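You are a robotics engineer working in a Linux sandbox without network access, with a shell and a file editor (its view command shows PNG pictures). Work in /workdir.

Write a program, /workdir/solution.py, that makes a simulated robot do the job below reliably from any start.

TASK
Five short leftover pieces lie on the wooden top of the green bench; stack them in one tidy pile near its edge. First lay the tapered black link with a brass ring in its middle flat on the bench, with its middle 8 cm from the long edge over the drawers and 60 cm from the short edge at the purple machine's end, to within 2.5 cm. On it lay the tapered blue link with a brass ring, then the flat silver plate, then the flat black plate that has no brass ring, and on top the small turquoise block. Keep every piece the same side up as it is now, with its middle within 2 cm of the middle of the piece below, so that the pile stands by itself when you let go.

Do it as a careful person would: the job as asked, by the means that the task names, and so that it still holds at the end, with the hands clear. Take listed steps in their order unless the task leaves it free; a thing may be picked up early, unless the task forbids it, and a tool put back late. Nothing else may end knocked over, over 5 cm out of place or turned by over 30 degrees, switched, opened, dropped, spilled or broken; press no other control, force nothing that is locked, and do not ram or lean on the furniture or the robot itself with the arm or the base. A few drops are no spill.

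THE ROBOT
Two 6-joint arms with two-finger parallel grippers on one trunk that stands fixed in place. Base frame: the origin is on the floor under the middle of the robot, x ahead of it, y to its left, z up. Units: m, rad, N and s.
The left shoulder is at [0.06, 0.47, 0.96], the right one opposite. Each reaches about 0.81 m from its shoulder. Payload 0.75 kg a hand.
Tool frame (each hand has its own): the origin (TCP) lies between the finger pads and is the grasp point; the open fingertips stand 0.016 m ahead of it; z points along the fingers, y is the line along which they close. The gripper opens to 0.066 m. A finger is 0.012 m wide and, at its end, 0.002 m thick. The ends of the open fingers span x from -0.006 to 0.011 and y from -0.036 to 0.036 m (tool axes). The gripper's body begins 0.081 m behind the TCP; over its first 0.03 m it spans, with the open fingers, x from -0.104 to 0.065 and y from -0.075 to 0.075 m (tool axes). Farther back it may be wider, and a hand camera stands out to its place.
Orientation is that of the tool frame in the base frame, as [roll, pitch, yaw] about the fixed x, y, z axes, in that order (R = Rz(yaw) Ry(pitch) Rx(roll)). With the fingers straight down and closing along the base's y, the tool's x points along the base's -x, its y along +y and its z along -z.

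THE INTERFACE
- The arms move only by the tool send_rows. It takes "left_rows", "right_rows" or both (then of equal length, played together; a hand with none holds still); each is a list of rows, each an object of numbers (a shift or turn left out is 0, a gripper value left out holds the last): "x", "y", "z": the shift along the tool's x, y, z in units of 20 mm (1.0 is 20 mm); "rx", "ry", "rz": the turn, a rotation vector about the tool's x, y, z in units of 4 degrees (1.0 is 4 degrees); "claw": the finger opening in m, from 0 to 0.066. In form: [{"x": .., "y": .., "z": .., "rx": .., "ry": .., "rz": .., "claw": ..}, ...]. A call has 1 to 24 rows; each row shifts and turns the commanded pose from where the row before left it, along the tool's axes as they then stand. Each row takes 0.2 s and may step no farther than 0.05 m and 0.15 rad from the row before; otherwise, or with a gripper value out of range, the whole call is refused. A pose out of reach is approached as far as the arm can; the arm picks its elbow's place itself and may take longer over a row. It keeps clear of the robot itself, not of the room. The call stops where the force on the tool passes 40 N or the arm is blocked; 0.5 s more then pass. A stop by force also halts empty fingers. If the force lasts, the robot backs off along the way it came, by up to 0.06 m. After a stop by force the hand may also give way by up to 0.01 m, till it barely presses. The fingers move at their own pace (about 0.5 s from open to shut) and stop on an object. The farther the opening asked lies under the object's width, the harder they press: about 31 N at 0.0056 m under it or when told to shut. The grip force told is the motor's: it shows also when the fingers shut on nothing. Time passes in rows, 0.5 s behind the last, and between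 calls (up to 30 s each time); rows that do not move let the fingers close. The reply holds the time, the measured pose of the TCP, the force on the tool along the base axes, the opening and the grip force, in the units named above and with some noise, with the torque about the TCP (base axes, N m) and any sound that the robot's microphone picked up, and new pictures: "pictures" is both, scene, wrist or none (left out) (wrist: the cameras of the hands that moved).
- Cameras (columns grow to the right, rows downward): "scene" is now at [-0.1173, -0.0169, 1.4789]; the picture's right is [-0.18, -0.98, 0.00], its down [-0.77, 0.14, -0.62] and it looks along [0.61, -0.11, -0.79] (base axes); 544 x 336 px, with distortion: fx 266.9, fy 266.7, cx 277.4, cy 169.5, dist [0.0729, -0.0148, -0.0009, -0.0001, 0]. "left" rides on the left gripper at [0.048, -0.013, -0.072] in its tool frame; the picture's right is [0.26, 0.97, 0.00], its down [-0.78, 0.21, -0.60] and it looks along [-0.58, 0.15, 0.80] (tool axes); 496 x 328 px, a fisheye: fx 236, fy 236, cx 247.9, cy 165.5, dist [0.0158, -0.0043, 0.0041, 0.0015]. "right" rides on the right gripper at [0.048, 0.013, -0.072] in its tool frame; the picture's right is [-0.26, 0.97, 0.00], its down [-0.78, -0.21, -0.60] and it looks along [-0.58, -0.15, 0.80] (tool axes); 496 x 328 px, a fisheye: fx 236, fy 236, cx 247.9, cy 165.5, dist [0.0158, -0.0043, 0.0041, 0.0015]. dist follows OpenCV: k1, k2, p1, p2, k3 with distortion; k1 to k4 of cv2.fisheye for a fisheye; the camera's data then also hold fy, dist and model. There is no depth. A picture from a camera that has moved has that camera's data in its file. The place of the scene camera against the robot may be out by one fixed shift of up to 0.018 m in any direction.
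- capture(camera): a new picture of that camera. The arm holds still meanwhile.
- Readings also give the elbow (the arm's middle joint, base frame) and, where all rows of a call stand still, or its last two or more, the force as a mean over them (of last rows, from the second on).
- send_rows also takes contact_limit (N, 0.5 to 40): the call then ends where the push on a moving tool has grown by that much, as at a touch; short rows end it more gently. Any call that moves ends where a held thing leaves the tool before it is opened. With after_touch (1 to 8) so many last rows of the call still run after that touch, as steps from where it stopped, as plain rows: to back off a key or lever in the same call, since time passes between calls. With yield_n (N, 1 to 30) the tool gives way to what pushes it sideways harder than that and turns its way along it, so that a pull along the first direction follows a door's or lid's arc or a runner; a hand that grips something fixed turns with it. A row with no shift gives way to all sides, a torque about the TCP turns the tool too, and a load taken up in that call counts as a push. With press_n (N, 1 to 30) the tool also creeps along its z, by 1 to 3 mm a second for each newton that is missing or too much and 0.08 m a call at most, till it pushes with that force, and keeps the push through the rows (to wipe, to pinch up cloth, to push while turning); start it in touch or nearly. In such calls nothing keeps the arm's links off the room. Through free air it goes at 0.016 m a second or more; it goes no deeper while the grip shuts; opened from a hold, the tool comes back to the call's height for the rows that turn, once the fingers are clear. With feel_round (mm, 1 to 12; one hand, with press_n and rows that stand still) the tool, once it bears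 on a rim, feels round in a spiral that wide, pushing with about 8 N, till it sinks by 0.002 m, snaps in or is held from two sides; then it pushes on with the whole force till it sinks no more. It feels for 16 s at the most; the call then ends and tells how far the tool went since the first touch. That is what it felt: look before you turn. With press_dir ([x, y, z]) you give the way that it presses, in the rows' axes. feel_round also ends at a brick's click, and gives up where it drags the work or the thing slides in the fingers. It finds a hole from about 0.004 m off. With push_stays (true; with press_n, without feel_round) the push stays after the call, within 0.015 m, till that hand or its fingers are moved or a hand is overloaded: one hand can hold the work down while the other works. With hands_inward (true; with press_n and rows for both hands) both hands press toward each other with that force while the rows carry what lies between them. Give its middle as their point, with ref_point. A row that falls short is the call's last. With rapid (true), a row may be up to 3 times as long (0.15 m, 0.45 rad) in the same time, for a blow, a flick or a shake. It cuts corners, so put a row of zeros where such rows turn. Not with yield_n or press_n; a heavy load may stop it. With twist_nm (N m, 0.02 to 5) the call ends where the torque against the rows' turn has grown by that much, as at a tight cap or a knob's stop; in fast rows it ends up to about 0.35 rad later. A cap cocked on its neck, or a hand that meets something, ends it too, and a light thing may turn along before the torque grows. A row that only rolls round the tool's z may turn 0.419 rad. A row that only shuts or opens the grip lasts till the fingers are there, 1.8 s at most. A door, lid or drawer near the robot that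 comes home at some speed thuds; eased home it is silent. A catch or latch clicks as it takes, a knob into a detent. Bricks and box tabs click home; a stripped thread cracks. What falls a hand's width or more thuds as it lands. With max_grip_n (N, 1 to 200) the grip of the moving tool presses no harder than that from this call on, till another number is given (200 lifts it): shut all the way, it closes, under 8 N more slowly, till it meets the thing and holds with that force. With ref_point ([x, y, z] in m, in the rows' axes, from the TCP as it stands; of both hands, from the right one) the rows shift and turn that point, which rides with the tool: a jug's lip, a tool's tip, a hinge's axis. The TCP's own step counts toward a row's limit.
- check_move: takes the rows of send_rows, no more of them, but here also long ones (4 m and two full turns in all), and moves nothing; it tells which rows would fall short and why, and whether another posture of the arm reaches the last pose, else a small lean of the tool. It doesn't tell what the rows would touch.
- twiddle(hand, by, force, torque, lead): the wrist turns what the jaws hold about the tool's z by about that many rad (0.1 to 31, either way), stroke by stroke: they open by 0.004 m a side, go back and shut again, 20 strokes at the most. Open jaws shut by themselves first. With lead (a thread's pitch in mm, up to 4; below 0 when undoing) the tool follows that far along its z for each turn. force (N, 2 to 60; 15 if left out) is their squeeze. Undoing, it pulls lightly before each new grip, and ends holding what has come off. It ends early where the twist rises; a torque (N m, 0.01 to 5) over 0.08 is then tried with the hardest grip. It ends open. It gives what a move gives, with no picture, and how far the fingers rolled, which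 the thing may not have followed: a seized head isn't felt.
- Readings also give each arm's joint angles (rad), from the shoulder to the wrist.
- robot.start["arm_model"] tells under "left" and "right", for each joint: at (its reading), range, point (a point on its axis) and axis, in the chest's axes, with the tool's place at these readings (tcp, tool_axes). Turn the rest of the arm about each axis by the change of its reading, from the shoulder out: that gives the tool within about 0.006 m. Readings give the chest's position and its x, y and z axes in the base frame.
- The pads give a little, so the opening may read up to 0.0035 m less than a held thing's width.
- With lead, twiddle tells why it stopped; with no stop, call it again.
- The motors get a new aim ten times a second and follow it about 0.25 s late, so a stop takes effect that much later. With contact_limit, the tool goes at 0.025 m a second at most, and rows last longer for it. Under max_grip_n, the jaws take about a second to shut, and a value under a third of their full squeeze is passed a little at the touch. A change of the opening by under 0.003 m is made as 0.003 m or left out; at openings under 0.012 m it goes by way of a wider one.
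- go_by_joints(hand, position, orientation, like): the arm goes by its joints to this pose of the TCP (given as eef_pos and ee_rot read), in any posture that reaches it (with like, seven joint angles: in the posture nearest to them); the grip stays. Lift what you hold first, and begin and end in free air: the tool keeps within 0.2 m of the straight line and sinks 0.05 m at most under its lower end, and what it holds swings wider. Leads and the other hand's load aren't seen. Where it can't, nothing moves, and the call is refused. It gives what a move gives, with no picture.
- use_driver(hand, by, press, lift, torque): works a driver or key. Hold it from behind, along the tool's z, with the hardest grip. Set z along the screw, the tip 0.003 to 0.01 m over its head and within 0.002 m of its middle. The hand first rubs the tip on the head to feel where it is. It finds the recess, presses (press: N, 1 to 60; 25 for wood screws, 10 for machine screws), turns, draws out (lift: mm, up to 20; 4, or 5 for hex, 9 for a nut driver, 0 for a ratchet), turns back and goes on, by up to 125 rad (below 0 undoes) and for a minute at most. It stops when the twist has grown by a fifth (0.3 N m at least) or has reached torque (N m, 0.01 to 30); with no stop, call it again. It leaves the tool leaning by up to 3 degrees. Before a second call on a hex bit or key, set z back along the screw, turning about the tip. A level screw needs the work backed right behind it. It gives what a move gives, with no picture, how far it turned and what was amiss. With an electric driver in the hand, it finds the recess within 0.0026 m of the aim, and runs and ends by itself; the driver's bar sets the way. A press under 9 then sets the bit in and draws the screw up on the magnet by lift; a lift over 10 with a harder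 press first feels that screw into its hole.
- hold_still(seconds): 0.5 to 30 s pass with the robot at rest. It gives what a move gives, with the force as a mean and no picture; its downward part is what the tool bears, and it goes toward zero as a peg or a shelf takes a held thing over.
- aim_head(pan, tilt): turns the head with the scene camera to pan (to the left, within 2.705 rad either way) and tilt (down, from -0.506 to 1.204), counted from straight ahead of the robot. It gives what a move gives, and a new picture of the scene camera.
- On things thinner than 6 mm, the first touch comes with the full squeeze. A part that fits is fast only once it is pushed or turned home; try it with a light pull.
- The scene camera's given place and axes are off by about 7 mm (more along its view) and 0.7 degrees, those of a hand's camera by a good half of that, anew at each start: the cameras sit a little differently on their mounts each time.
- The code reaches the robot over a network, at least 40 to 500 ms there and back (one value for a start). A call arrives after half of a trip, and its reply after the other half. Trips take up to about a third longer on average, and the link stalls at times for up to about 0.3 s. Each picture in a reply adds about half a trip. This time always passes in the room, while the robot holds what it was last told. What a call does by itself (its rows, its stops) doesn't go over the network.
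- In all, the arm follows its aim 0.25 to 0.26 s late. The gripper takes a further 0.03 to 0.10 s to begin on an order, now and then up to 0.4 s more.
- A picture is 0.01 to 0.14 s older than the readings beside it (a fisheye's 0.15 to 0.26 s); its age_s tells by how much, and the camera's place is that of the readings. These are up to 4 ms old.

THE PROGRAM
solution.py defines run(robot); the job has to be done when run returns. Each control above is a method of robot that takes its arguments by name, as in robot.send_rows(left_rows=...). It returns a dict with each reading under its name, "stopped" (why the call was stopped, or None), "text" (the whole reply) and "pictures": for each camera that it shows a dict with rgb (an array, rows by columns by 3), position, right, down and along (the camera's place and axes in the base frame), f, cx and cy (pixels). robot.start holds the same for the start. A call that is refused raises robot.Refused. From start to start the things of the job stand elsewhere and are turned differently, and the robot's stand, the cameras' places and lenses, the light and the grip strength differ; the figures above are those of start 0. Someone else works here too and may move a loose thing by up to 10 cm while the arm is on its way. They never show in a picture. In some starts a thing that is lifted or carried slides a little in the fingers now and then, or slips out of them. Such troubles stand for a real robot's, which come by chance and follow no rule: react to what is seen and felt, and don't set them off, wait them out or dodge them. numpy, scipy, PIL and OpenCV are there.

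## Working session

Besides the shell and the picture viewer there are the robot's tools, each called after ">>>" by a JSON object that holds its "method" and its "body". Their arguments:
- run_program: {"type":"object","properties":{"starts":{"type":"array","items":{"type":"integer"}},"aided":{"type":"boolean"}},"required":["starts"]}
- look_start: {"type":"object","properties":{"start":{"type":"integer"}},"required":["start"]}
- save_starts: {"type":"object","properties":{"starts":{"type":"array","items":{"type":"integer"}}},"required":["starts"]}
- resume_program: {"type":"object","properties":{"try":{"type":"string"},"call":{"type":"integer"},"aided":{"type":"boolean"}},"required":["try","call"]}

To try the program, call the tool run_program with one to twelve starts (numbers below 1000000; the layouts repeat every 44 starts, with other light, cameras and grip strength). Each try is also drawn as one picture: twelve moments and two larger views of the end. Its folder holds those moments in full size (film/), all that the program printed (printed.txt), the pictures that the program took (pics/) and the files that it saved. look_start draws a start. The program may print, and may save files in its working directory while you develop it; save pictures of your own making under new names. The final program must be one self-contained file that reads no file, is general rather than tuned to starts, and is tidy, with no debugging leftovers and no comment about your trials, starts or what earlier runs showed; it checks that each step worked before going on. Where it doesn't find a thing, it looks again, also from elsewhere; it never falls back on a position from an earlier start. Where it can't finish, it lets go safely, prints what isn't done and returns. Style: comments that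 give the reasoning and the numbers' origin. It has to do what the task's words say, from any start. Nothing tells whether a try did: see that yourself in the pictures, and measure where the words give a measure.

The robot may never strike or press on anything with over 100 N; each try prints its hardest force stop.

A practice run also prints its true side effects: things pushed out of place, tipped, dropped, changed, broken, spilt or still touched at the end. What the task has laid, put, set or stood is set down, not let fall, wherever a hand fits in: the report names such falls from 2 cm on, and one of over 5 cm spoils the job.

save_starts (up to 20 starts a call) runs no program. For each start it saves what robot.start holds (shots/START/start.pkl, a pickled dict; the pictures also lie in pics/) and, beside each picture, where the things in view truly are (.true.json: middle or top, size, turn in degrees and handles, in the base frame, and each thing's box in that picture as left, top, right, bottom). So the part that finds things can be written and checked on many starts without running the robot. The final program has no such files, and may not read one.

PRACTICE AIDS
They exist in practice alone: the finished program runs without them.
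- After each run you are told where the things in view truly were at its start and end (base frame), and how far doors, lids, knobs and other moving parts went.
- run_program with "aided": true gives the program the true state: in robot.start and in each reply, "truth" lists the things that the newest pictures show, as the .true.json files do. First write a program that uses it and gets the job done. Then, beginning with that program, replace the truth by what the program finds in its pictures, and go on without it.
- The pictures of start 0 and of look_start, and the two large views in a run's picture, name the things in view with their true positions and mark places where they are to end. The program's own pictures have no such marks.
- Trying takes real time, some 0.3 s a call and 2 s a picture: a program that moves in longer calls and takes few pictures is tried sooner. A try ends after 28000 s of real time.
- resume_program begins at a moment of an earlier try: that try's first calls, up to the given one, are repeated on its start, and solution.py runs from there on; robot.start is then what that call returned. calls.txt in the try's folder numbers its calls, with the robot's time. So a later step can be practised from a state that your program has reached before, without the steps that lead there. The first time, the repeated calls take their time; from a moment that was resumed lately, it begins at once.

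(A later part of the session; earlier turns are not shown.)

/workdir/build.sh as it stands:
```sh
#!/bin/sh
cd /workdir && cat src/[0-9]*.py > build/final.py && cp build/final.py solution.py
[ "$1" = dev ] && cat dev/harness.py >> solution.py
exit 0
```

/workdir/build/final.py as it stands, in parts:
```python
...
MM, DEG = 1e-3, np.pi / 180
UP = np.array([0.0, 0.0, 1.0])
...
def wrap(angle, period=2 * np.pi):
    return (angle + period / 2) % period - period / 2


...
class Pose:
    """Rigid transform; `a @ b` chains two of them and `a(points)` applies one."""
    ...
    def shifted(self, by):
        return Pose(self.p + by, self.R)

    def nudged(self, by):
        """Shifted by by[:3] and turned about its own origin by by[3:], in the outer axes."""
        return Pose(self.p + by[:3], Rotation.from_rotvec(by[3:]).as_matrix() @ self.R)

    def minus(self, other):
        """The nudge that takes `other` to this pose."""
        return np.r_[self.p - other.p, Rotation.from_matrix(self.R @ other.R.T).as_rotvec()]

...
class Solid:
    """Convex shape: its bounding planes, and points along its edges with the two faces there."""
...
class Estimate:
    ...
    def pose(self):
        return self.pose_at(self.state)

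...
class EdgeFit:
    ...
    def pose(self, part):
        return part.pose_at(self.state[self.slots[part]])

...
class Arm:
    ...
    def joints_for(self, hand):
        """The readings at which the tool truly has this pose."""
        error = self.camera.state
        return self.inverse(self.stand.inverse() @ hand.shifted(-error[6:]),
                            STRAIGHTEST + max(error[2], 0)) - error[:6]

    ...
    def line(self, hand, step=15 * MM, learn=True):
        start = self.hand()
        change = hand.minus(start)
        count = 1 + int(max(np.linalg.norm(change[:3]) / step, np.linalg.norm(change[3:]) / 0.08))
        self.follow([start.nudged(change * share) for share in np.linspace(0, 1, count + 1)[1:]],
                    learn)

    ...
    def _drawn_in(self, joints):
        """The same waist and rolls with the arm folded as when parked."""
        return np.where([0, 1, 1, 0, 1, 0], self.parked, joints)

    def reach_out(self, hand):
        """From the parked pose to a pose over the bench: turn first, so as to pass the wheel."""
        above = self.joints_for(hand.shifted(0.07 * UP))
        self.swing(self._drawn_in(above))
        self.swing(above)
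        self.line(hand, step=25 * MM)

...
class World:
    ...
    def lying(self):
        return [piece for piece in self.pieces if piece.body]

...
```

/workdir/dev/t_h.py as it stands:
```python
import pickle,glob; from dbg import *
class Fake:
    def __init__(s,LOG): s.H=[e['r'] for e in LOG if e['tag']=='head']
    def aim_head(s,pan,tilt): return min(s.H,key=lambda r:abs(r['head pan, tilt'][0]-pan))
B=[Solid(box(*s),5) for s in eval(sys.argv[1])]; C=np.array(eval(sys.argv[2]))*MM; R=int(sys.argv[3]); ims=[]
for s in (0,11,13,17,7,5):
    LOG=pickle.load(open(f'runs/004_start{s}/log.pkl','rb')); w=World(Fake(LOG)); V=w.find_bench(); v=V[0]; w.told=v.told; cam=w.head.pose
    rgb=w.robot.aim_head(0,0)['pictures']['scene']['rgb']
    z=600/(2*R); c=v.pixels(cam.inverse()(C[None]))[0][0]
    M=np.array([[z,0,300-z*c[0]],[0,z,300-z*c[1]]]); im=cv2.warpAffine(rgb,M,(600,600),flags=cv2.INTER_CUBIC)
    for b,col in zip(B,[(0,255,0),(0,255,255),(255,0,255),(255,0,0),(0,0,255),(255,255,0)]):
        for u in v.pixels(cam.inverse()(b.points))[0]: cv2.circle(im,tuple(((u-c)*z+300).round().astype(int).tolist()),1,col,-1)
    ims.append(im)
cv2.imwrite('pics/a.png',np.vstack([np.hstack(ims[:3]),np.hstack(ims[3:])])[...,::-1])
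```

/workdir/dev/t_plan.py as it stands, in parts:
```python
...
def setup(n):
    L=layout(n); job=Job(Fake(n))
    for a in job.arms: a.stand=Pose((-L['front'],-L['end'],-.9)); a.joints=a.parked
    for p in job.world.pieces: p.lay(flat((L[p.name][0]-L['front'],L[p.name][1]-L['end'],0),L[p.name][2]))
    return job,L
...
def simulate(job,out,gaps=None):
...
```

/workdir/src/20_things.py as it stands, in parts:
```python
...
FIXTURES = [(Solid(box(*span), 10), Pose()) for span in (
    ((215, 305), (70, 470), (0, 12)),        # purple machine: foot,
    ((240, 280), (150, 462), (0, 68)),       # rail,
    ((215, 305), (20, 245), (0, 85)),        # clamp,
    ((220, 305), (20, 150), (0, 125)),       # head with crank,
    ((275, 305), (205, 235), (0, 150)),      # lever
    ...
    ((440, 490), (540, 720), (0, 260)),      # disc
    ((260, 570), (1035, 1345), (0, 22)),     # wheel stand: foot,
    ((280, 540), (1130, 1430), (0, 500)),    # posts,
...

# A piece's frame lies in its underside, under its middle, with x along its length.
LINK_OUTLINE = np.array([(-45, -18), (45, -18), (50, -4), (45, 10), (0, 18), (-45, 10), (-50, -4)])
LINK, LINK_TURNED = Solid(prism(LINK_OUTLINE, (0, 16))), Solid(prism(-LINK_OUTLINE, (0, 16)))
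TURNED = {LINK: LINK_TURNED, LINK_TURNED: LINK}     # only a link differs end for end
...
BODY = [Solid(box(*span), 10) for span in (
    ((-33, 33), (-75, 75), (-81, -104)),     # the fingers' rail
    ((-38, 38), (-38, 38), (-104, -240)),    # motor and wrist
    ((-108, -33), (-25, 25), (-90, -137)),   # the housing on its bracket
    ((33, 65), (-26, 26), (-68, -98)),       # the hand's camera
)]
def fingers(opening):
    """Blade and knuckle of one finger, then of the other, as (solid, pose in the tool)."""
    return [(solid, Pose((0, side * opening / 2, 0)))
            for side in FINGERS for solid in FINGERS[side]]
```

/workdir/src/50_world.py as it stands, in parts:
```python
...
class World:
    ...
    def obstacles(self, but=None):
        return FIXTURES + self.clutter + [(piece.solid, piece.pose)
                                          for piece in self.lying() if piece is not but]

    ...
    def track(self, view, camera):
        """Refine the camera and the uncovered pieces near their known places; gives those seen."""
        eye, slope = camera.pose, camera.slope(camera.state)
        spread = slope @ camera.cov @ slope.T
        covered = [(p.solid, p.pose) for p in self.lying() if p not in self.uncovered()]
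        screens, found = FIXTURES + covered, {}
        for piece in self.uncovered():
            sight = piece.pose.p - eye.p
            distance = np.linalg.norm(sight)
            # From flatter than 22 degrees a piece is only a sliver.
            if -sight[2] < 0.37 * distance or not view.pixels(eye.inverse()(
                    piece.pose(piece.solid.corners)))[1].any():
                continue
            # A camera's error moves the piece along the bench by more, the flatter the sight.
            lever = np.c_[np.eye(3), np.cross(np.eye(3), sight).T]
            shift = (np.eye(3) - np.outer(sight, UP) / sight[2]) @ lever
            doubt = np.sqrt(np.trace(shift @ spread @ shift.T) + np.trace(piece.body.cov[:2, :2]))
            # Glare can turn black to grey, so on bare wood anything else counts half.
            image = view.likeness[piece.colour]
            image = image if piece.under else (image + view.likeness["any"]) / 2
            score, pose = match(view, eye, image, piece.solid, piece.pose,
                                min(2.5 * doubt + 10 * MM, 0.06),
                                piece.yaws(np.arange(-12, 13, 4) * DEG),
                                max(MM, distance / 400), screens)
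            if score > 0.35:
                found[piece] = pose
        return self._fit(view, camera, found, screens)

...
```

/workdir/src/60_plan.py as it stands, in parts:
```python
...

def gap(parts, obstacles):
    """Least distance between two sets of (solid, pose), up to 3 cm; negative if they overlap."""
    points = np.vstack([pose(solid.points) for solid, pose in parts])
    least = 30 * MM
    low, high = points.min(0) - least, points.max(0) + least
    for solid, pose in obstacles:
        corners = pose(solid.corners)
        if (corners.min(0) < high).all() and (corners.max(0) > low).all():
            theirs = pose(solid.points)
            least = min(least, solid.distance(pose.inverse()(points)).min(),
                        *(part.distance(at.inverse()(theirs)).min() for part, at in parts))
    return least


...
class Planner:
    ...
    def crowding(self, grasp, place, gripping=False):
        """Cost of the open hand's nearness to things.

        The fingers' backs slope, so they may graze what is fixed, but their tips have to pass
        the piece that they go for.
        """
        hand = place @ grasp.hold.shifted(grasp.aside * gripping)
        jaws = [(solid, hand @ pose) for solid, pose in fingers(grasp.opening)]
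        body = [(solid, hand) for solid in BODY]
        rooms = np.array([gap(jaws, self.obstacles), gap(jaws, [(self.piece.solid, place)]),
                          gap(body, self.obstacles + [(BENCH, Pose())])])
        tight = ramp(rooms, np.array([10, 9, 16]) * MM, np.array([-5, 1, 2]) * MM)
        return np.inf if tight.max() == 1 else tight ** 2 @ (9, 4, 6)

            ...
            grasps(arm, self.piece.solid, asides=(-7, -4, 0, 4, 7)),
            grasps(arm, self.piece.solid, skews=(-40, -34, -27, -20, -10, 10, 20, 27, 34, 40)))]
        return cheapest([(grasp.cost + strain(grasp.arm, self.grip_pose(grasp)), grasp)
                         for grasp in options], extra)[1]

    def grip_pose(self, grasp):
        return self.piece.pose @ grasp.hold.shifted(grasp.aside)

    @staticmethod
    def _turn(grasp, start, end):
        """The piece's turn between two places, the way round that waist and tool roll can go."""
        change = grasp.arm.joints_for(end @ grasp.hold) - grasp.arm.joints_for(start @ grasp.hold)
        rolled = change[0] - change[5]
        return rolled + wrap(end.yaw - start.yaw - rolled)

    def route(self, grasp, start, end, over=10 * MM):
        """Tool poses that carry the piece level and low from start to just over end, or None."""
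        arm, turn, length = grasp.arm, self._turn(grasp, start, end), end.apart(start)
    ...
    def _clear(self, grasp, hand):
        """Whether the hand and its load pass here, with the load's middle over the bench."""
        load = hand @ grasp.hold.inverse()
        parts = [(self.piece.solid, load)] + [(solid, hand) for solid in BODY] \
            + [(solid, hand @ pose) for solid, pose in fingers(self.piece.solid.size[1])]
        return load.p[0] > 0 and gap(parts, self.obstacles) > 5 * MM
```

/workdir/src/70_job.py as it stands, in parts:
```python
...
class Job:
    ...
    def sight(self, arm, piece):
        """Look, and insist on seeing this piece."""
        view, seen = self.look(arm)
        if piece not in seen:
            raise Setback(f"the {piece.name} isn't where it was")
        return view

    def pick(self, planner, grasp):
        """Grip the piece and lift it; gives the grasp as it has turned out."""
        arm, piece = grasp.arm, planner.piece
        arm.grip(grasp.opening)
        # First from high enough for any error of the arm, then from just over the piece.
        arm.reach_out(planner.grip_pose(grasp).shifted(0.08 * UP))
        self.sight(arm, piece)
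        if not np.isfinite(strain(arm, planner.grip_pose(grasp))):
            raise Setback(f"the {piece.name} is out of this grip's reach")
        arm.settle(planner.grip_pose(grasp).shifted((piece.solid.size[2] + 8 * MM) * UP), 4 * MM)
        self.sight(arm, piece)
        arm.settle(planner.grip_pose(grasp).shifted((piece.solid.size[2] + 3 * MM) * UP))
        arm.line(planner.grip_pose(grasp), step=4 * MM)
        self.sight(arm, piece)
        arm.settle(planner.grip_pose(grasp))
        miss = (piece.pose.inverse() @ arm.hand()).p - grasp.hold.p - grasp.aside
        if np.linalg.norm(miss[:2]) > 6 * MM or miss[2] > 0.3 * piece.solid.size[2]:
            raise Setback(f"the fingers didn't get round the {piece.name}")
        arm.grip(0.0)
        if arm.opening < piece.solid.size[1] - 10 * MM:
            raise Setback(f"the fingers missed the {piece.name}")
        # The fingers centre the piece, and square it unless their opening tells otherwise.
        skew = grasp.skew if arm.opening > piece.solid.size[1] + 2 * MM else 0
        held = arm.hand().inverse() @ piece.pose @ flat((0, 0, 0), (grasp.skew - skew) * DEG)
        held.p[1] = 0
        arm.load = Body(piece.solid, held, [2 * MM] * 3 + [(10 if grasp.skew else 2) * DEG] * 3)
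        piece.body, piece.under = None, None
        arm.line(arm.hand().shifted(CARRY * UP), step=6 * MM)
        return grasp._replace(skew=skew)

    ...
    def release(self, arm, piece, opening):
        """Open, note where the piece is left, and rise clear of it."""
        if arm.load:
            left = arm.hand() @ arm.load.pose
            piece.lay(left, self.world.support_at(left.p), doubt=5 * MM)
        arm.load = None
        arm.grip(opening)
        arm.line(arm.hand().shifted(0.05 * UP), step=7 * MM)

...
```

View /workdir/pics/a.png

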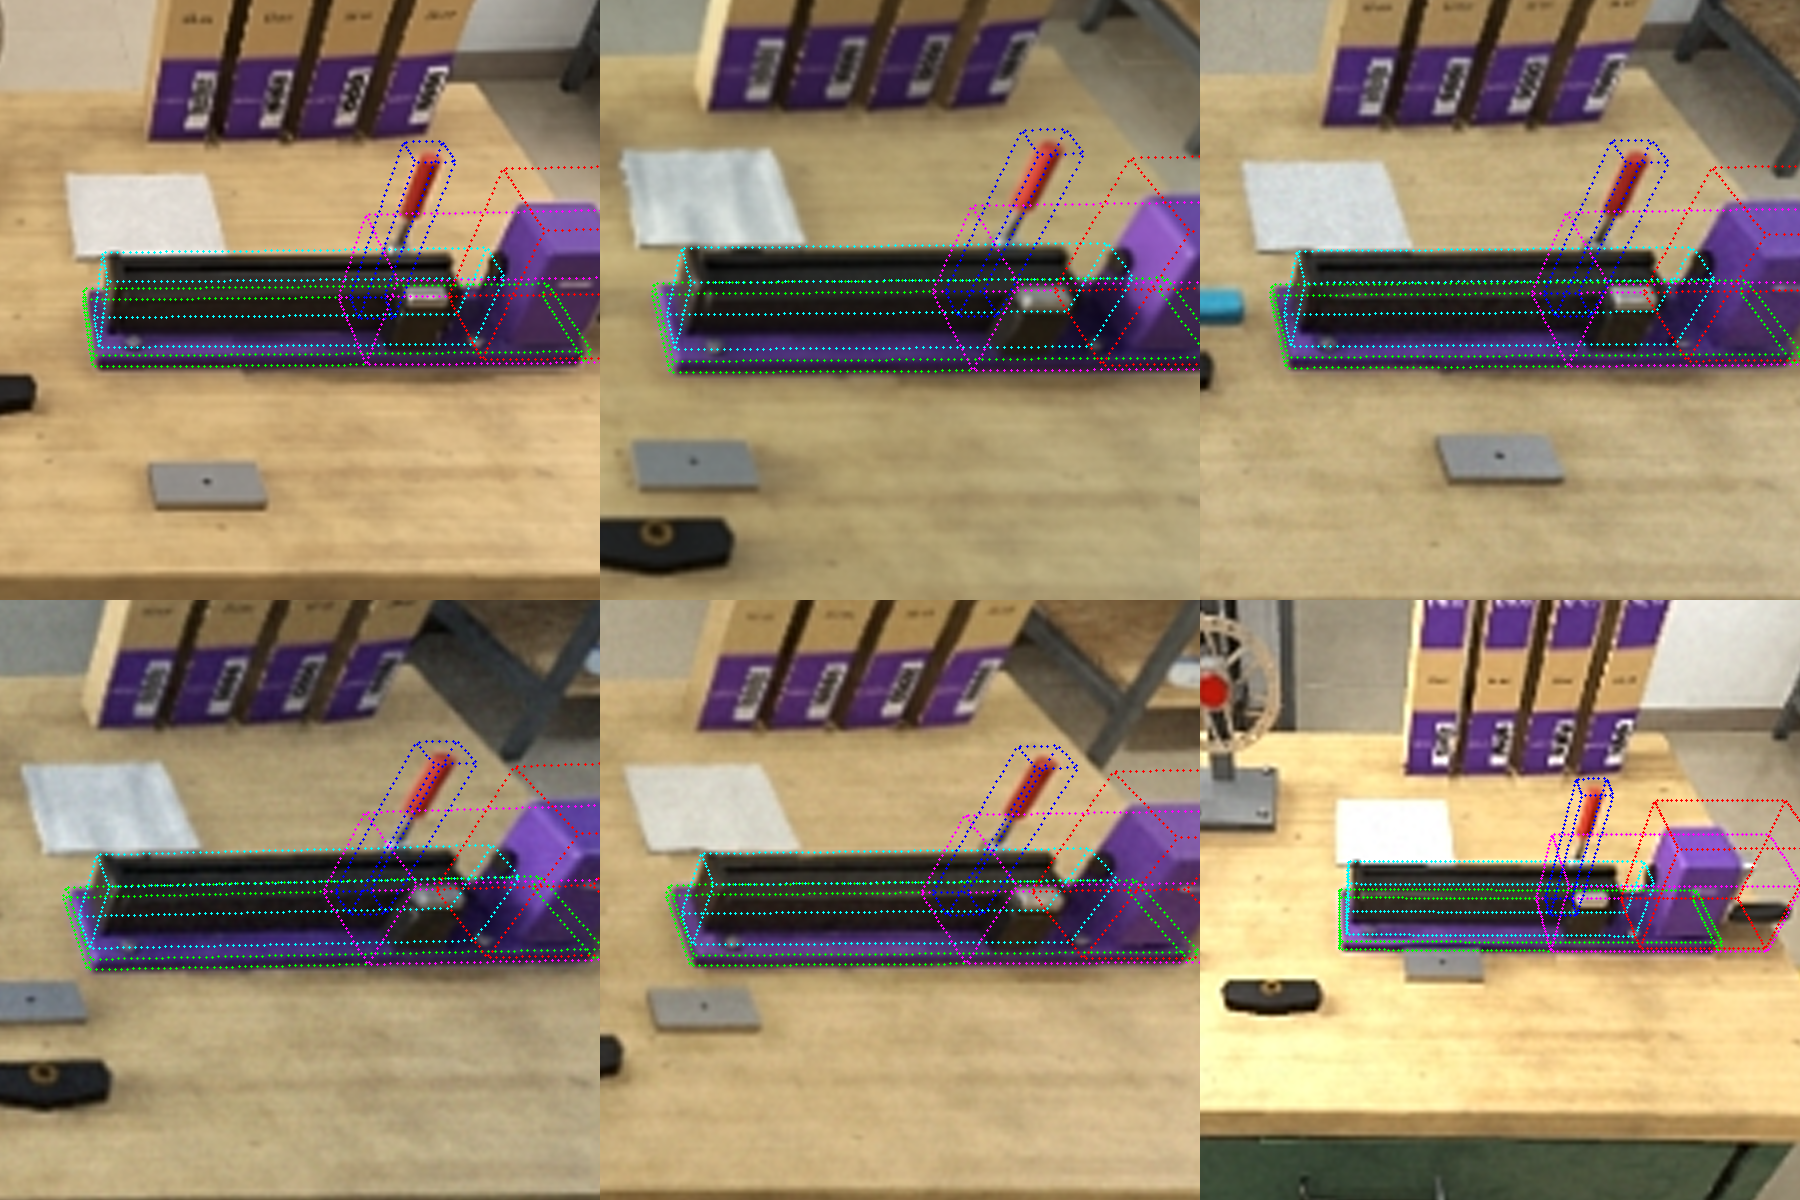

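```bash
cd /workdir && python3 - <<'E'
import sys; sys.path.insert(0,'dev'); from ed import *
sub('60_plan.py','''def gap(parts''','''def backed(hand, height):
    """The tool drawn back along its fingers till it is so much higher."""
    return hand.shifted(height * hand.R[:, 2] / hand.R[2, 2])


def hand_parts(hand, opening):
    return [(solid, hand @ pose) for solid, pose in fingers(opening)] \\
        + [(solid, hand) for solid in BODY]


def gap(parts''')
sub('60_plan.py','''        jaws = [(solid, hand @ pose) for solid, pose in fingers(grasp.opening)]
        body = [(solid, hand) for solid in BODY]
''','''        parts = hand_parts(hand, grasp.opening)
        jaws, body = parts[:-len(BODY)], parts[-len(BODY):]
''')
cut('60_plan.py','''        parts = [(self.piece.solid, load)] +''','''        return load.p[0]''','''        parts = [(self.piece.solid, load)] + hand_parts(hand, self.piece.solid.size[1])
''')
sub('60_plan.py','''    @staticmethod
    def _turn(''','''    def hover(self, grasp):
        """A pose behind the grip that is clear of things by more than the arm may be off."""
        for height in np.arange(0.08, 0.17, 0.02):
            hand = grasp.arm.hand(grasp.arm.joints_for(backed(self.grip_pose(grasp), height)))
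            if gap(hand_parts(hand, grasp.opening), self.obstacles) > 29 * MM:
                break
        return hand

    @staticmethod
    def _turn(''')
sub('70_job.py','arm.reach_out(planner.grip_pose(grasp).shifted(0.08 * UP))','arm.reach_out(planner.hover(grasp))')
sub('70_job.py','planner.grip_pose(grasp).shifted((piece.solid.size[2] + 8 * MM) * UP)','backed(planner.grip_pose(grasp), piece.solid.size[2] + 8 * MM)')
sub('70_job.py','planner.grip_pose(grasp).shifted((piece.solid.size[2] + 3 * MM) * UP)','backed(planner.grip_pose(grasp), piece.solid.size[2] + 3 * MM)')
sub('70_job.py','arm.line(arm.hand().shifted(0.05 * UP), step=7 * MM)','arm.line(backed(arm.hand(), 0.05), step=7 * MM)')
sub('50_world.py','''            # From flatter than 22 degrees a piece is only a sliver.
            if -sight[2] < 0.37 * distance or not''','''            # From afar and flatter than 22 degrees a piece is only a sliver.
            if -sight[2] < 0.37 * distance - 0.02 or not''')
E
./build.sh; cat > dev/t_transit.py <<'E'
from t_plan import *
def mingap(job,arm,qs,op,but):
    best=1
    for a,b in zip(qs,qs[1:]):
        for q in np.linspace(a,b,12):
            best=min(best,gap(hand_parts(arm.hand(q),op),job.world.obstacles(but=but)))
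    return round(best*1e3)
def gaps(job,pl,g,place):
    arm=g.arm; h=pl.hover(g); ab=arm.joints_for(h.shifted(.07*UP))
    a=mingap(job,arm,[arm.parked,arm._drawn_in(ab),ab,arm.joints_for(h)],g.opening,None)
    b=min(gap(hand_parts(arm.hand(arm.joints_for(h.nudged(pl.grip_pose(g).minus(h)*s))),g.opening),pl.obstacles) for s in np.linspace(0,1,10))
    e=place@g.hold; e2=backed(e,.05); e3=arm.joints_for(e2.shifted(.08*UP))
    c=mingap(job,arm,[arm.joints_for(e2),e3,arm._drawn_in(e3),arm.parked],g.opening,pl.piece)
    OUT[-1]='%s h%d[%d %d %d]'%(OUT[-1] if len(sys.argv)<8 else OUT[-1].split('>')[0],h.p[2]*1e3,a,b*1e3,c)
for n in map(int,sys.argv[1:]):
    job,L=setup(n); OUT=[]; simulate(job,OUT,gaps); print(n,' | '.join(OUT),flush=True)
E
(python3 dev/t_transit.py 0 1 2 3 4 5 6 7 8 9 > /tmp/p1 2>&1 &  python3 dev/t_transit.py 10 11 12 13 14 15 16 17 18 19 > /tmp/p2 2>&1; wait); cat /tmp/p1 /tmp/p2 | sed 's/ s0//g; s/ a0//g; s/ h[89].//g; s/\[30 30 30\]//g'
```

```text
0 blal r l35 e0.62[30 15 30] | blul l l22 e1.09 | silp r l22 e1.52 | blap l l22 e0.92 | turb l l40 e0.73
1 blal r l12 e1.50 | blul l l12 e1.70 | silp r l12 a7 e1.29 h119[30 2 30] | blap l l-12 e1.11 | turb l l-45 a4 e0.43 h178[15 14 30]
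2 blal l l0 e0.97 | blul l l0 e1.43 | silp r l22 e1.29[30 6 30] | blap l l12 e1.26 | turb l l30 e0.71 h100
3 blal l l12 e0.91 | blul l l0 e1.34 | silp r l22 e2.07 | blap l l0 e1.84 | turb l l35 e0.80
4 blal r l22 e0.78[30 12 30] | blul l l0 e1.42 | silp r l22 e1.20[30 7 30] | blap l l-12 e0.87[30 16 30] | turb l l22 e0.79 h100
5 blal l l30 e0.86[30 25 30] | blul l l0 e1.43 | silp r l-12 a7 e0.60 h119[30 0 30] | silp l l-40 e0.80 | blap l l0 e1.03 | turb l l22 e0.80 h100
6 blal l l12 e0.92 | blul l l0 a4 e1.24[30 1 30] | silp r l-45 a4 e1.19 h137[30 5 30] | blap l l0 e1.59 | turb l l-45 s20 e0.68 | turb l l12 e1.03 h100
7 blal r l0 e1.39 | blul r l12 e0.84 | silp r l0 e1.56[30 12 30] | blap l l-45 e1.66 | turb r l0 e0.88
8 blal l l12 e0.93[30 27 30] | blul l l22 e0.87 | silp r l22 e1.24[30 11 30] | blap l l12 e1.69 | turb l l40 e0.72 h179[20 20 30]
9 blal r l0 e1.05 | blul l l22 e1.22 | silp r l0 a7 e1.46 h118[30 1 30] | blap l l-22 e0.92 | turb r l-30 a4 e0.48 h120[30 5 30]
10 blal l l0 e1.22 | blul l l0 e1.38 | silp r l40 e1.58 | blap l l0 e1.70 | turb l l40 e0.65
11 blal r l0 e1.53[30 11 30] | blul l l22 e1.71 | silp r l0 e1.45 | blap l l-22 e1.18 | turb r l-22 a4 e0.41 h100[30 8 30]
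12 blal l l12 e0.94[30 12 30] | blul l l12 e1.48[30 13 30] | silp r l35 e1.20[30 26 30] | blap l l-12 e1.24[30 28 30] | turb l l22 e1.33 h100
13 blal r l12 e0.85[30 15 30] | blul l l22 e1.50 | silp r l0 e1.80 | blap l l-22 e1.54 | turb r l12 e0.52 h100[30 16 30]
14 blal l l0 e0.96 | blul l l0 e1.46 | silp r l22 e1.17 h119[30 -3 30] | blap l l12 e1.05[30 27 30] | turb l l22 e0.77 h100
15 blal l l22 e0.86 | blul l l0 e1.81 | silp r l22 e1.87 | blap l l0 e1.07 | turb l l40 a4 e0.62 h179[-3 -3 30]
16 blal r l35 e0.82[30 15 30] | blul l l12 e1.53 | silp r l12 e1.22 | blap l l22 e1.19 | turb l l30 e0.73 h100
17 blal r l0 e1.65[30 21 30] | blul r l40 e0.80 | silp r l0 e1.38[30 22 30] | blap l l40 e1.21 | turb r l-22 e0.78 h100
18 blal r l12 e1.31[30 17 30] | blul r l22 e0.81[30 16 30] | silp r l0 e1.88 | blap l l40 e1.05 | turb r l22 e0.85 h100
19 blal l l22 e0.73 | blul l l0 e1.60 | silp r l40 e1.90 | blap l l0 e1.02 | turb l l-45 s34 e0.71[30 5 30] | turb l l0 e0.81
```

```bash
cd /workdir && sed -i 's/^B=\[Solid(box(\*s),5) for s in eval(sys.argv\[1\])\]/B=[Solid(box(*s) if len(s)==3 else s,5) for s in eval(sys.argv[1])]/; s/v=V\[0\]/v=V[int(sys.argv[4]) if len(sys.argv)>4 else 0]/; s/w.robot.aim_head(0,0)/w.robot.aim_head([0,.55,-.5][V.index(v)],0)/' dev/t_h.py && python3 dev/t_h.py "[((260,570),(1035,1345),(0,22)),((280,540),(1130,1430),(0,500)),[(x,1190+350*np.cos(a),470+350*np.sin(a)) for x in (400,450) for a in np.arange(16)*np.pi/8]]" "(400,1100,150)" 100 1
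```

```text
(no output)
```

View /workdir/pics/a.png

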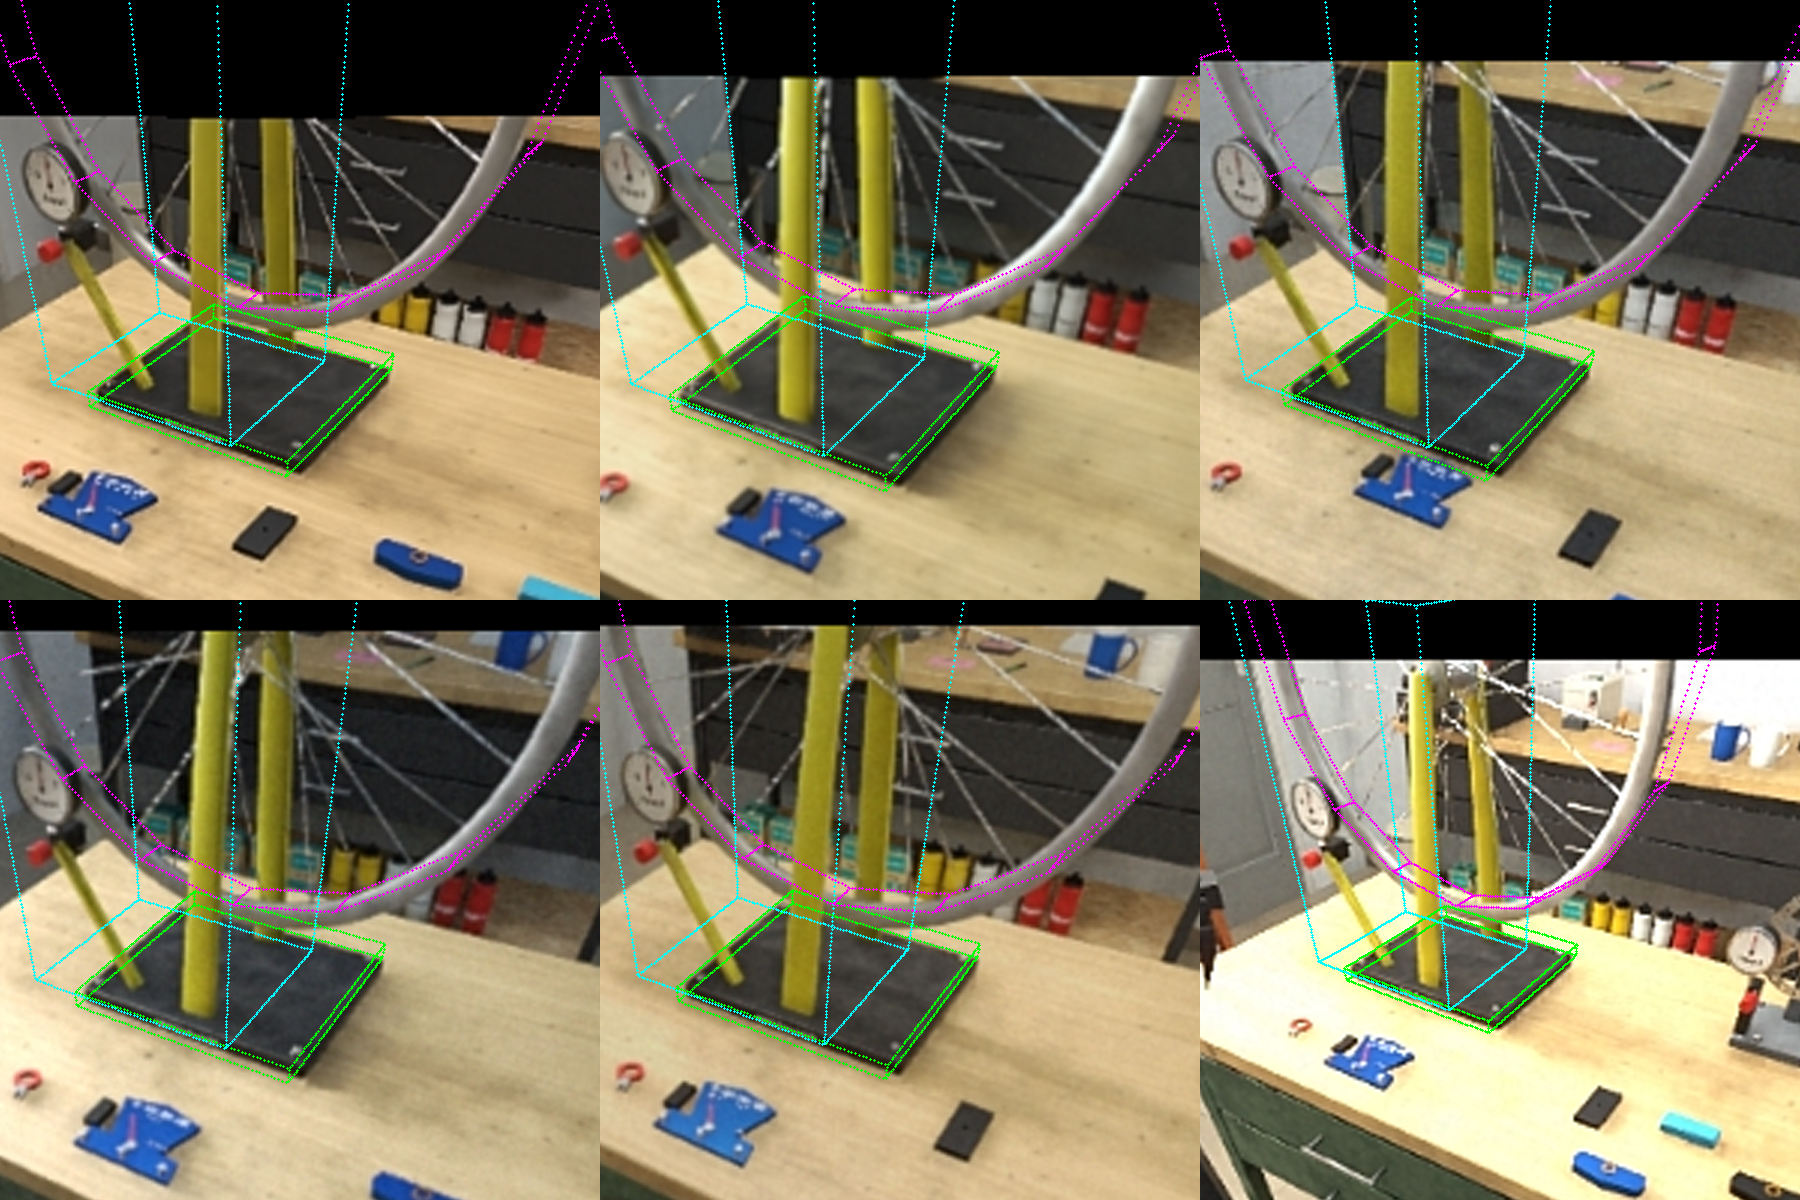

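```bash
cd /workdir && python3 dev/t_h.py "[((272,555),(1020,1342),(0,18)),((280,540),(1140,1430),(0,500)),[(x,1180+325*np.cos(a),420+325*np.sin(a)) for x in (395,435) for a in np.arange(16)*np.pi/8]]" "(400,1100,150)" 100 1
```

```text
(no output)
```

View /workdir/pics/a.png

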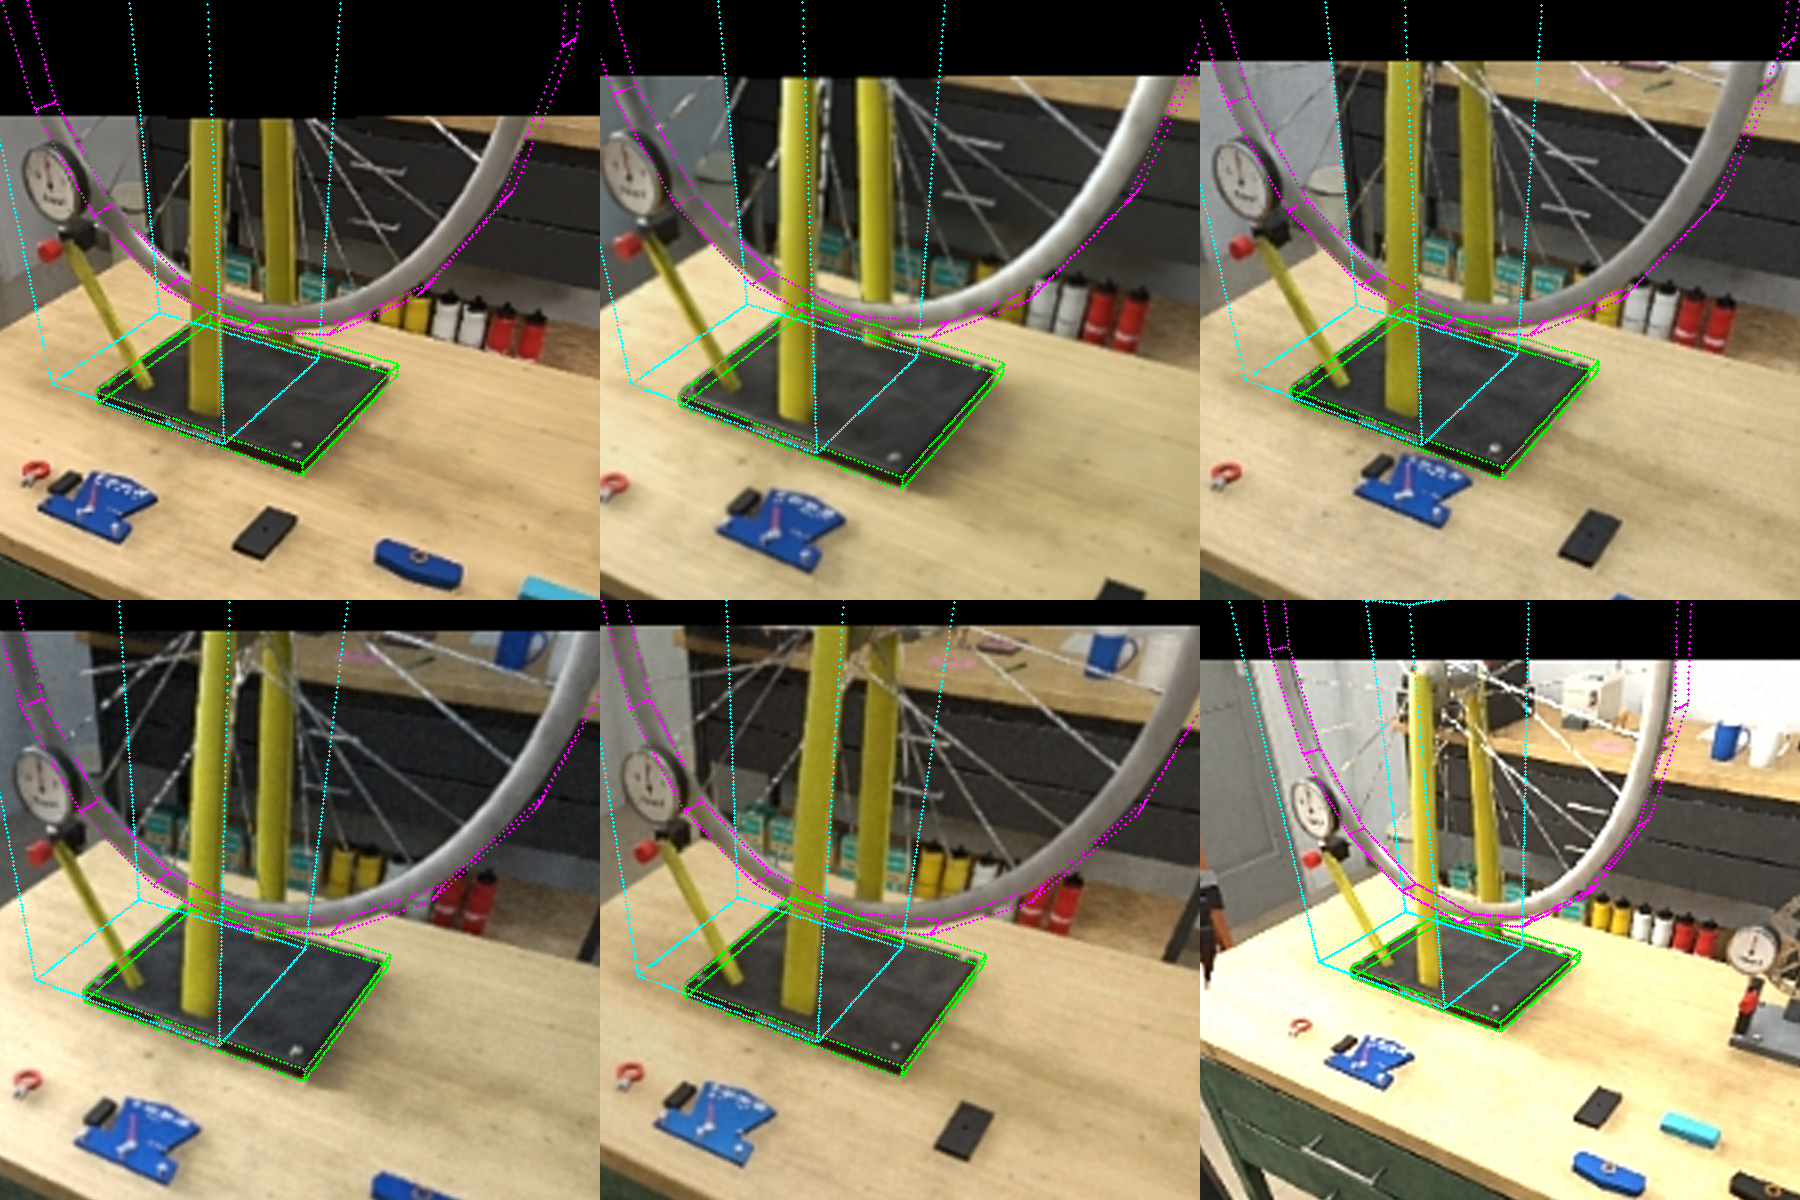

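```bash
cd /workdir && python3 - <<'E'
import sys; sys.path.insert(0,'dev'); from ed import *
cut('20_things.py','''    ((260, 570), (1035''','''
# A piece's frame''','''    ((272, 555), (1020, 1342), (0, 18)),     # wheel stand: foot,
    ((280, 540), (1140, 1430), (0, 500)),    # posts
    ((560, 688), (70, 370), (0, 320)),       # boxes of spokes
)]
FIXTURES.append((Solid([(x, 1180 + 325 * np.cos(angle), 420 + 325 * np.sin(angle))      # wheel
                        for x in (395, 435) for angle in np.arange(16) * np.pi / 8], 10), Pose()))
''')
sub('20_things.py','((215, 305), (20, 245), (0, 85)),        # clamp,','((218, 305), (190, 240), (0, 75)),       # clamp,')
sub('60_plan.py','''        jaws, body = parts[:-len(BODY)], parts[-len(BODY):]
''','''        jaws, body = parts[:-len(BODY)], parts[-len(BODY):]
        body += hand_parts(backed(hand, 40 * MM), grasp.opening)        # on its way in and out
''')
E
cat > dev/harness.py <<'E'


# ================================================================ practice harness (not part of the final program)
import pickle as _pickle, time as _time, traceback as _tb
_LINES, _CALLS, _T = [], [], {'pieces': {}, 'frame': None, 'job': None, 'call': 0}
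_KIND = {'black link': 'rocker link', 'blue link': 'rocker link', 'silver plate': 'brake adapter',
         'black plate': 'brake adapter', 'turquoise block': 'hose block'}
def _f(a, k=1e3, d=1): return '[' + ' '.join('%.*f' % (d, x * k) for x in np.ravel(a)) + ']'
def _log(*a): _LINES.append('%3d %s' % (len(_CALLS), ' '.join(map(str, a))))
def _truth(r):
    _T['now'] = []
    for t in r.get('truth') or []:
        if t['name'] == 'wheel bench': _T['frame'] = np.array([t['centre'][0] - .344, t['centre'][1] - .8, .9])
    for t in r.get('truth') or []:
        if t['name'] in _KIND.values(): _T['now'].append(t)
def _err(name, solid, pose):
    c = [t for t in _T.get('now', []) if t['name'] == _KIND[name]]
    if not c or _T['frame'] is None: return ''
    mid = pose((0, 0, solid.size[2] / 2))
    t = min(c, key=lambda t: np.linalg.norm(np.array(t['centre']) - _T['frame'] - mid))
    d = mid - (np.array(t['centre']) - _T['frame'])
    if np.linalg.norm(d) > .12: return ''
    dy = wrap(pose.yaw + np.pi * (solid is LINK_TURNED) - t['yaw'] * DEG, 2 * np.pi if solid in TURNED else np.pi)
    return ' err%s %.1f%s' % (_f(d), dy / DEG, ' TILT%s' % t['tilt'] if t.get('tilt') else '')
class _Robot:
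    def __init__(s, robot): s._r, s.start, s.Refused = robot, robot.start, robot.Refused; _truth(robot.start)
    def __getattr__(s, name):
        def call(**k):
            try: r = getattr(s._r, name)(**k)
            except s.Refused as e:
                _CALLS.append((name, k, str(e))); _log('REFUSED', name, e); raise
            _CALLS.append((name, k, r))
            if r.get('pictures'): _truth(r)
            if r.get('stopped'): _log('STOPPED', r['stopped'])
            return r
        return call
def _wrap(cls, name, after=None, before=None):
    f = getattr(cls, name)
    def g(*a, **k):
        if before: before(*a, **k)
        try: r = f(*a, **k)
        except Setback as e:
            if not getattr(e, 'logged', 0): _log('SETBACK in', name, e); e.logged = 1
            raise
        if after: after(r, *a, **k)
        return r
    setattr(cls, name, staticmethod(g) if isinstance(cls.__dict__[name], staticmethod) else g)
def _short(p): return p.name[:3] + p.name.split()[1][0]
def _pieces(w, seen=None):
    return ' | '.join('%s%s %.0f%s%s' % (_short(p), _f(p.pose.p, d=0), p.pose.yaw / DEG, '^' * bool(p.under), _err(p.name, p.solid, p.pose))
                      for p in w.lying() if seen is None or p in seen)
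def _look_before(job, arm): _T['h0'] = arm.hand()
def _look_after(r, job, arm):
    h = arm.hand(); s = 'look %s hand%s moved%s%s' % (arm.side[0], _f(h.p, d=0), _f(h.minus(_T['h0'])[:3]), _f(h.minus(_T['h0'])[3:], 1 / DEG))
    if arm.load:
        L = h @ arm.load.pose
        s += ' LOAD%s tilt%s%s' % (_f(L.p), _f(L.R[2, :2], 1 / DEG), _err(_T['piece'].name, arm.load.solid, L))
    _log(s, '::', _pieces(job.world, r[1]))
_wrap(Job, 'look', _look_after, _look_before)
_wrap(Job, 'gauge_load', lambda r, arm, view: _log('  load state', _f(arm.load.state[:3]), _f(arm.load.state[3:], 1 / DEG), 'open %.1f' % (arm.opening * 1e3)))
_wrap(World, 'survey', lambda r, w, *a: _log('SURVEY', _pieces(w), 'lost', [p.name for p in r], 'clutter', len(w.clutter)))
def _pick_before(job, pl, g):
    _T['piece'] = pl.piece; h = pl.grip_pose(g)
    _log('PICK', pl.piece.name, g.arm.side, 'lean %.0f skew %d aside %.0f' % (np.arcsin(h.R[2, 0]) / DEG, g.skew, np.linalg.norm(g.aside) * 1e3), 'q', _f(g.arm.joints_for(h), 1, 2))
_wrap(Job, 'pick', None, _pick_before)
_wrap(Job, 'put', None, lambda job, pl, g: _log('PUT skew', g.skew))
_wrap(Job, 'carry', lambda r, job, pl, g, place: _log('  carried to', _f(place.p, d=0), '%.0f' % (place.yaw / DEG)))
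_wrap(Arm, 'settle', lambda r, arm, hand, *a: _log('  settle miss', _f(arm.hand().minus(hand)[:3]), _f(arm.hand().minus(hand)[3:], 1 / DEG), 'lag', _f(arm.lag[:, :3], d=0)))
_wrap(Arm, 'touch_down', lambda r, arm, hand: _log('  touch miss', _f(arm.hand().minus(hand)[:3]), 'F', arm.reply[arm.side + '_contact_force']))
_wrap(Arm, 'grip', lambda r, arm, o: _log('  grip %.0f -> %.1f' % (o * 1e3, arm.opening * 1e3), 'hand', _f(arm.hand().p)))
_wrap(Arm, 'calibrate', lambda r, arm: _log('mount', arm.side, _f(arm.mount.p - _T['m0'].p)), lambda arm: _T.update(m0=arm.mount))
_run = run
def run(robot):
    t0 = _time.process_time()
    try: _run(_Robot(robot))
    except Exception: _log(_tb.format_exc()); raise
    finally:
        _log('cpu %.0f' % (_time.process_time() - t0))
        open('log.txt', 'w').write('\n'.join(_LINES) + '\n')
        if not getattr(robot, 'replay', 0): _pickle.dump((robot.start, _CALLS), open('calls.pkl', 'wb'))
E
./build.sh dev; python3 dev/t_transit.py 1 15 8 14 6 19| sed 's/ s0//g; s/ a0//g; s/ h[89].//g; s/\[30 30 30\]//g'
```

```text
1 blal r l12 e1.50>e0.82 turn0 c0.4 1s | blul l l12 e1.70>e0.78 turn0 c0.7 1s | silp r l12 a7 e1.29>e0.74 turn0 c1.1 12s h119[30 2 30] | blap l l-12 e1.11>e0.71 turn-90 c2.1 3s | turb l l-45 a4 e0.43>e1.31 turn0 c1.9 6s[26 30 30]
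15 blal l l22 e0.86>e1.42 turn0 c0.4 1s | blul l l0 e1.81>e1.02 turn0 c0.5 1s | silp r l22 e1.87>e0.90 turn0 c0.9 2s | blap l l0 e1.07>e0.96 turn90 c1.3 2s | turb l l40 a4 e0.62>e1.58 turn0 c1.9 4s h139[28 8 30]
8 blal l l12 e0.93>e1.09 turn0 c0.1 0s[30 27 30] | blul l l22 e0.87>e1.23 turn0 c0.4 0s | silp r l22 e1.24>e0.67 turn0 c1.5 3s[30 11 30] | blap l l12 e1.69>e1.00 turn90 c1.3 2s | turb l l40 e0.72>e1.42 turn0 c1.9 2s[23 30 30]
14 blal l l0 e0.96>e0.85 turn0 c0.1 0s | blul l l0 e1.46>e0.82 turn0 c0.4 0s | silp r l22 e1.17>e0.67 turn-180 c4.0 11s h119[30 0 30] | blap l l12 e1.05>e1.00 turn90 c1.4 2s[30 27 30] | turb l l22 e0.77>e1.15 turn0 c1.8 2s h100
6 blal l l12 e0.92>e1.10 turn0 c0.3 0s | blul l l0 a4 e1.24>e0.85 turn0 c0.5 5s[30 1 30] | silp r l-45 a4 e1.19>e0.65 turn0 c1.7 4s h117[30 8 30] | blap l l0 e1.59>e0.78 turn90 c1.2 2s | turb l l-45 s20 e0.68>e1.55 STOP(0.16,0.70) turn0 c10.3 9s | turb l l12 e1.03>e0.97 turn0 c1.6 2s h100
19 blal l l22 e0.73>e1.44 turn0 c0.4 1s | blul l l0 e1.60>e1.08 turn0 c0.4 0s | silp r l40 e1.90>e0.81 turn0 c0.8 4s | blap l l0 e1.02>e1.02 turn90 c1.1 2s | turb l l-45 s34 e0.71>e1.62 STOP(0.22,0.70) turn0 c12.3 8s[30 5 30] | turb l l0 e0.81>e0.99 turn0 c1.7 2s
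```

>>> {"method": "run_program", "body": {"starts": [3], "aided": true}}

```text
start 3: the program ran to its end; ended at 419 s after 211 calls; force stops 0; side effects: none; picture: runs/008_start3/film.png
truly, at the start (base frame, m): rocker link middle [0.376, 0.011, 0.908], turned 90.0 degrees; wheel bench middle [0.594, 0.25, 0.45], turned -90.0 degrees; rocker link middle [0.412, 0.194, 0.908], turned 90.0 degrees; brake adapter middle [0.279, -0.225, 0.905], turned 90.0 degrees; brake adapter middle [0.378, 0.374, 0.905], turned -180.0 degrees; hose block middle [0.521, 0.062, 0.91], turned 90.0 degrees; spoke clamp jaw middle [0.472, -0.33, 0.965], slid to 0.0 (shut 0.0, open 0.034); gauge needle middle [0.672, 0.145, 1.07], turned to 135.0 degrees (shut 0.0, open 270.0); rotor feeler middle [0.664, 0.125, 0.995], slid to 0.0 (shut 0.0, open 0.02); spoke clamp lever middle [0.54, -0.33, 1.002], turned to 0.0 degrees (shut 0.0, open 60.0); wheel bench upper right drawer middle [0.491, -0.114, 0.714], slid to 0.0 (shut 0.0, open 0.38); rag middle [0.68, -0.147, 0.903], its own corners [[0.749, -0.217, 0.906], [0.751, -0.079, 0.905], [0.612, -0.076, 0.903], [0.61, -0.215, 0.904]], 100% lying open; thread rolling die middle [0.514, -0.404, 0.962], turned to 0.0 degrees (shut 0.0, open 360.0)
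truly, at the end (base frame, m): rocker link middle [0.331, 0.048, 0.908], turned 90.0 degrees; wheel bench middle [0.594, 0.25, 0.45], turned -90.0 degrees; rocker link middle [0.33, 0.047, 0.924], turned 90.0 degrees; brake adapter middle [0.321, 0.045, 0.937], turned 84.0 degrees; brake adapter middle [0.329, 0.045, 0.947], turned -90.0 degrees; hose block middle [0.331, 0.048, 0.962], turned 90.0 degrees; red spoke key middle [0.35, 0.75, 0.904], turned -70.0 degrees; spoke tension meter middle [0.35, 0.594, 0.91], turned -90.0 degrees; rim feeler middle [0.538, 0.83, 1.09], slid to 0.0 (shut 0.0, open 0.02); spoke threader crank middle [0.5, -0.503, 0.944], turned to 0.0 degrees (shut 0.0, open 360.0); thread rolling die middle [0.514, -0.404, 0.962], turned to 0.0 degrees (shut 0.0, open 360.0)
truly, parts that move: spoke clamp jaw slides from 0 (shut) to 34 (open) mm: 0 at the start, 0 to 0 on the way, 0 at the end; gauge needle turns from 0 (shut) to 270 (open) degrees: 135 at the start, 135 to 135 on the way, 135 at the end; rotor feeler slides from 0 (shut) to 20 (open) mm: 0 at the start, 0 to 0 on the way, 0 at the end; spoke clamp lever turns from 0 (shut) to 60 (open) degrees: 0 at the start, 0 to 0 on the way, 0 at the end; wheel bench upper right drawer slides from 0 (shut) to 380 (open) mm: 0 at the start, 0 to 0 on the way, 0 at the end; thread rolling die turns from 0 (shut) to 360 (open) degrees: 0 at the start, 0 to 0 on the way, 0 at the end; rim feeler slides from 0 (shut) to 20 (open) mm: 0 at the start, 0 to 0 on the way, 0 at the end; spoke threader crank turns from 0 (shut) to 360 (open) degrees: 0 at the start, 0 to 0 on the way, 0 at the end
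Setback: the blue link isn't where it was
The pile stands.
```

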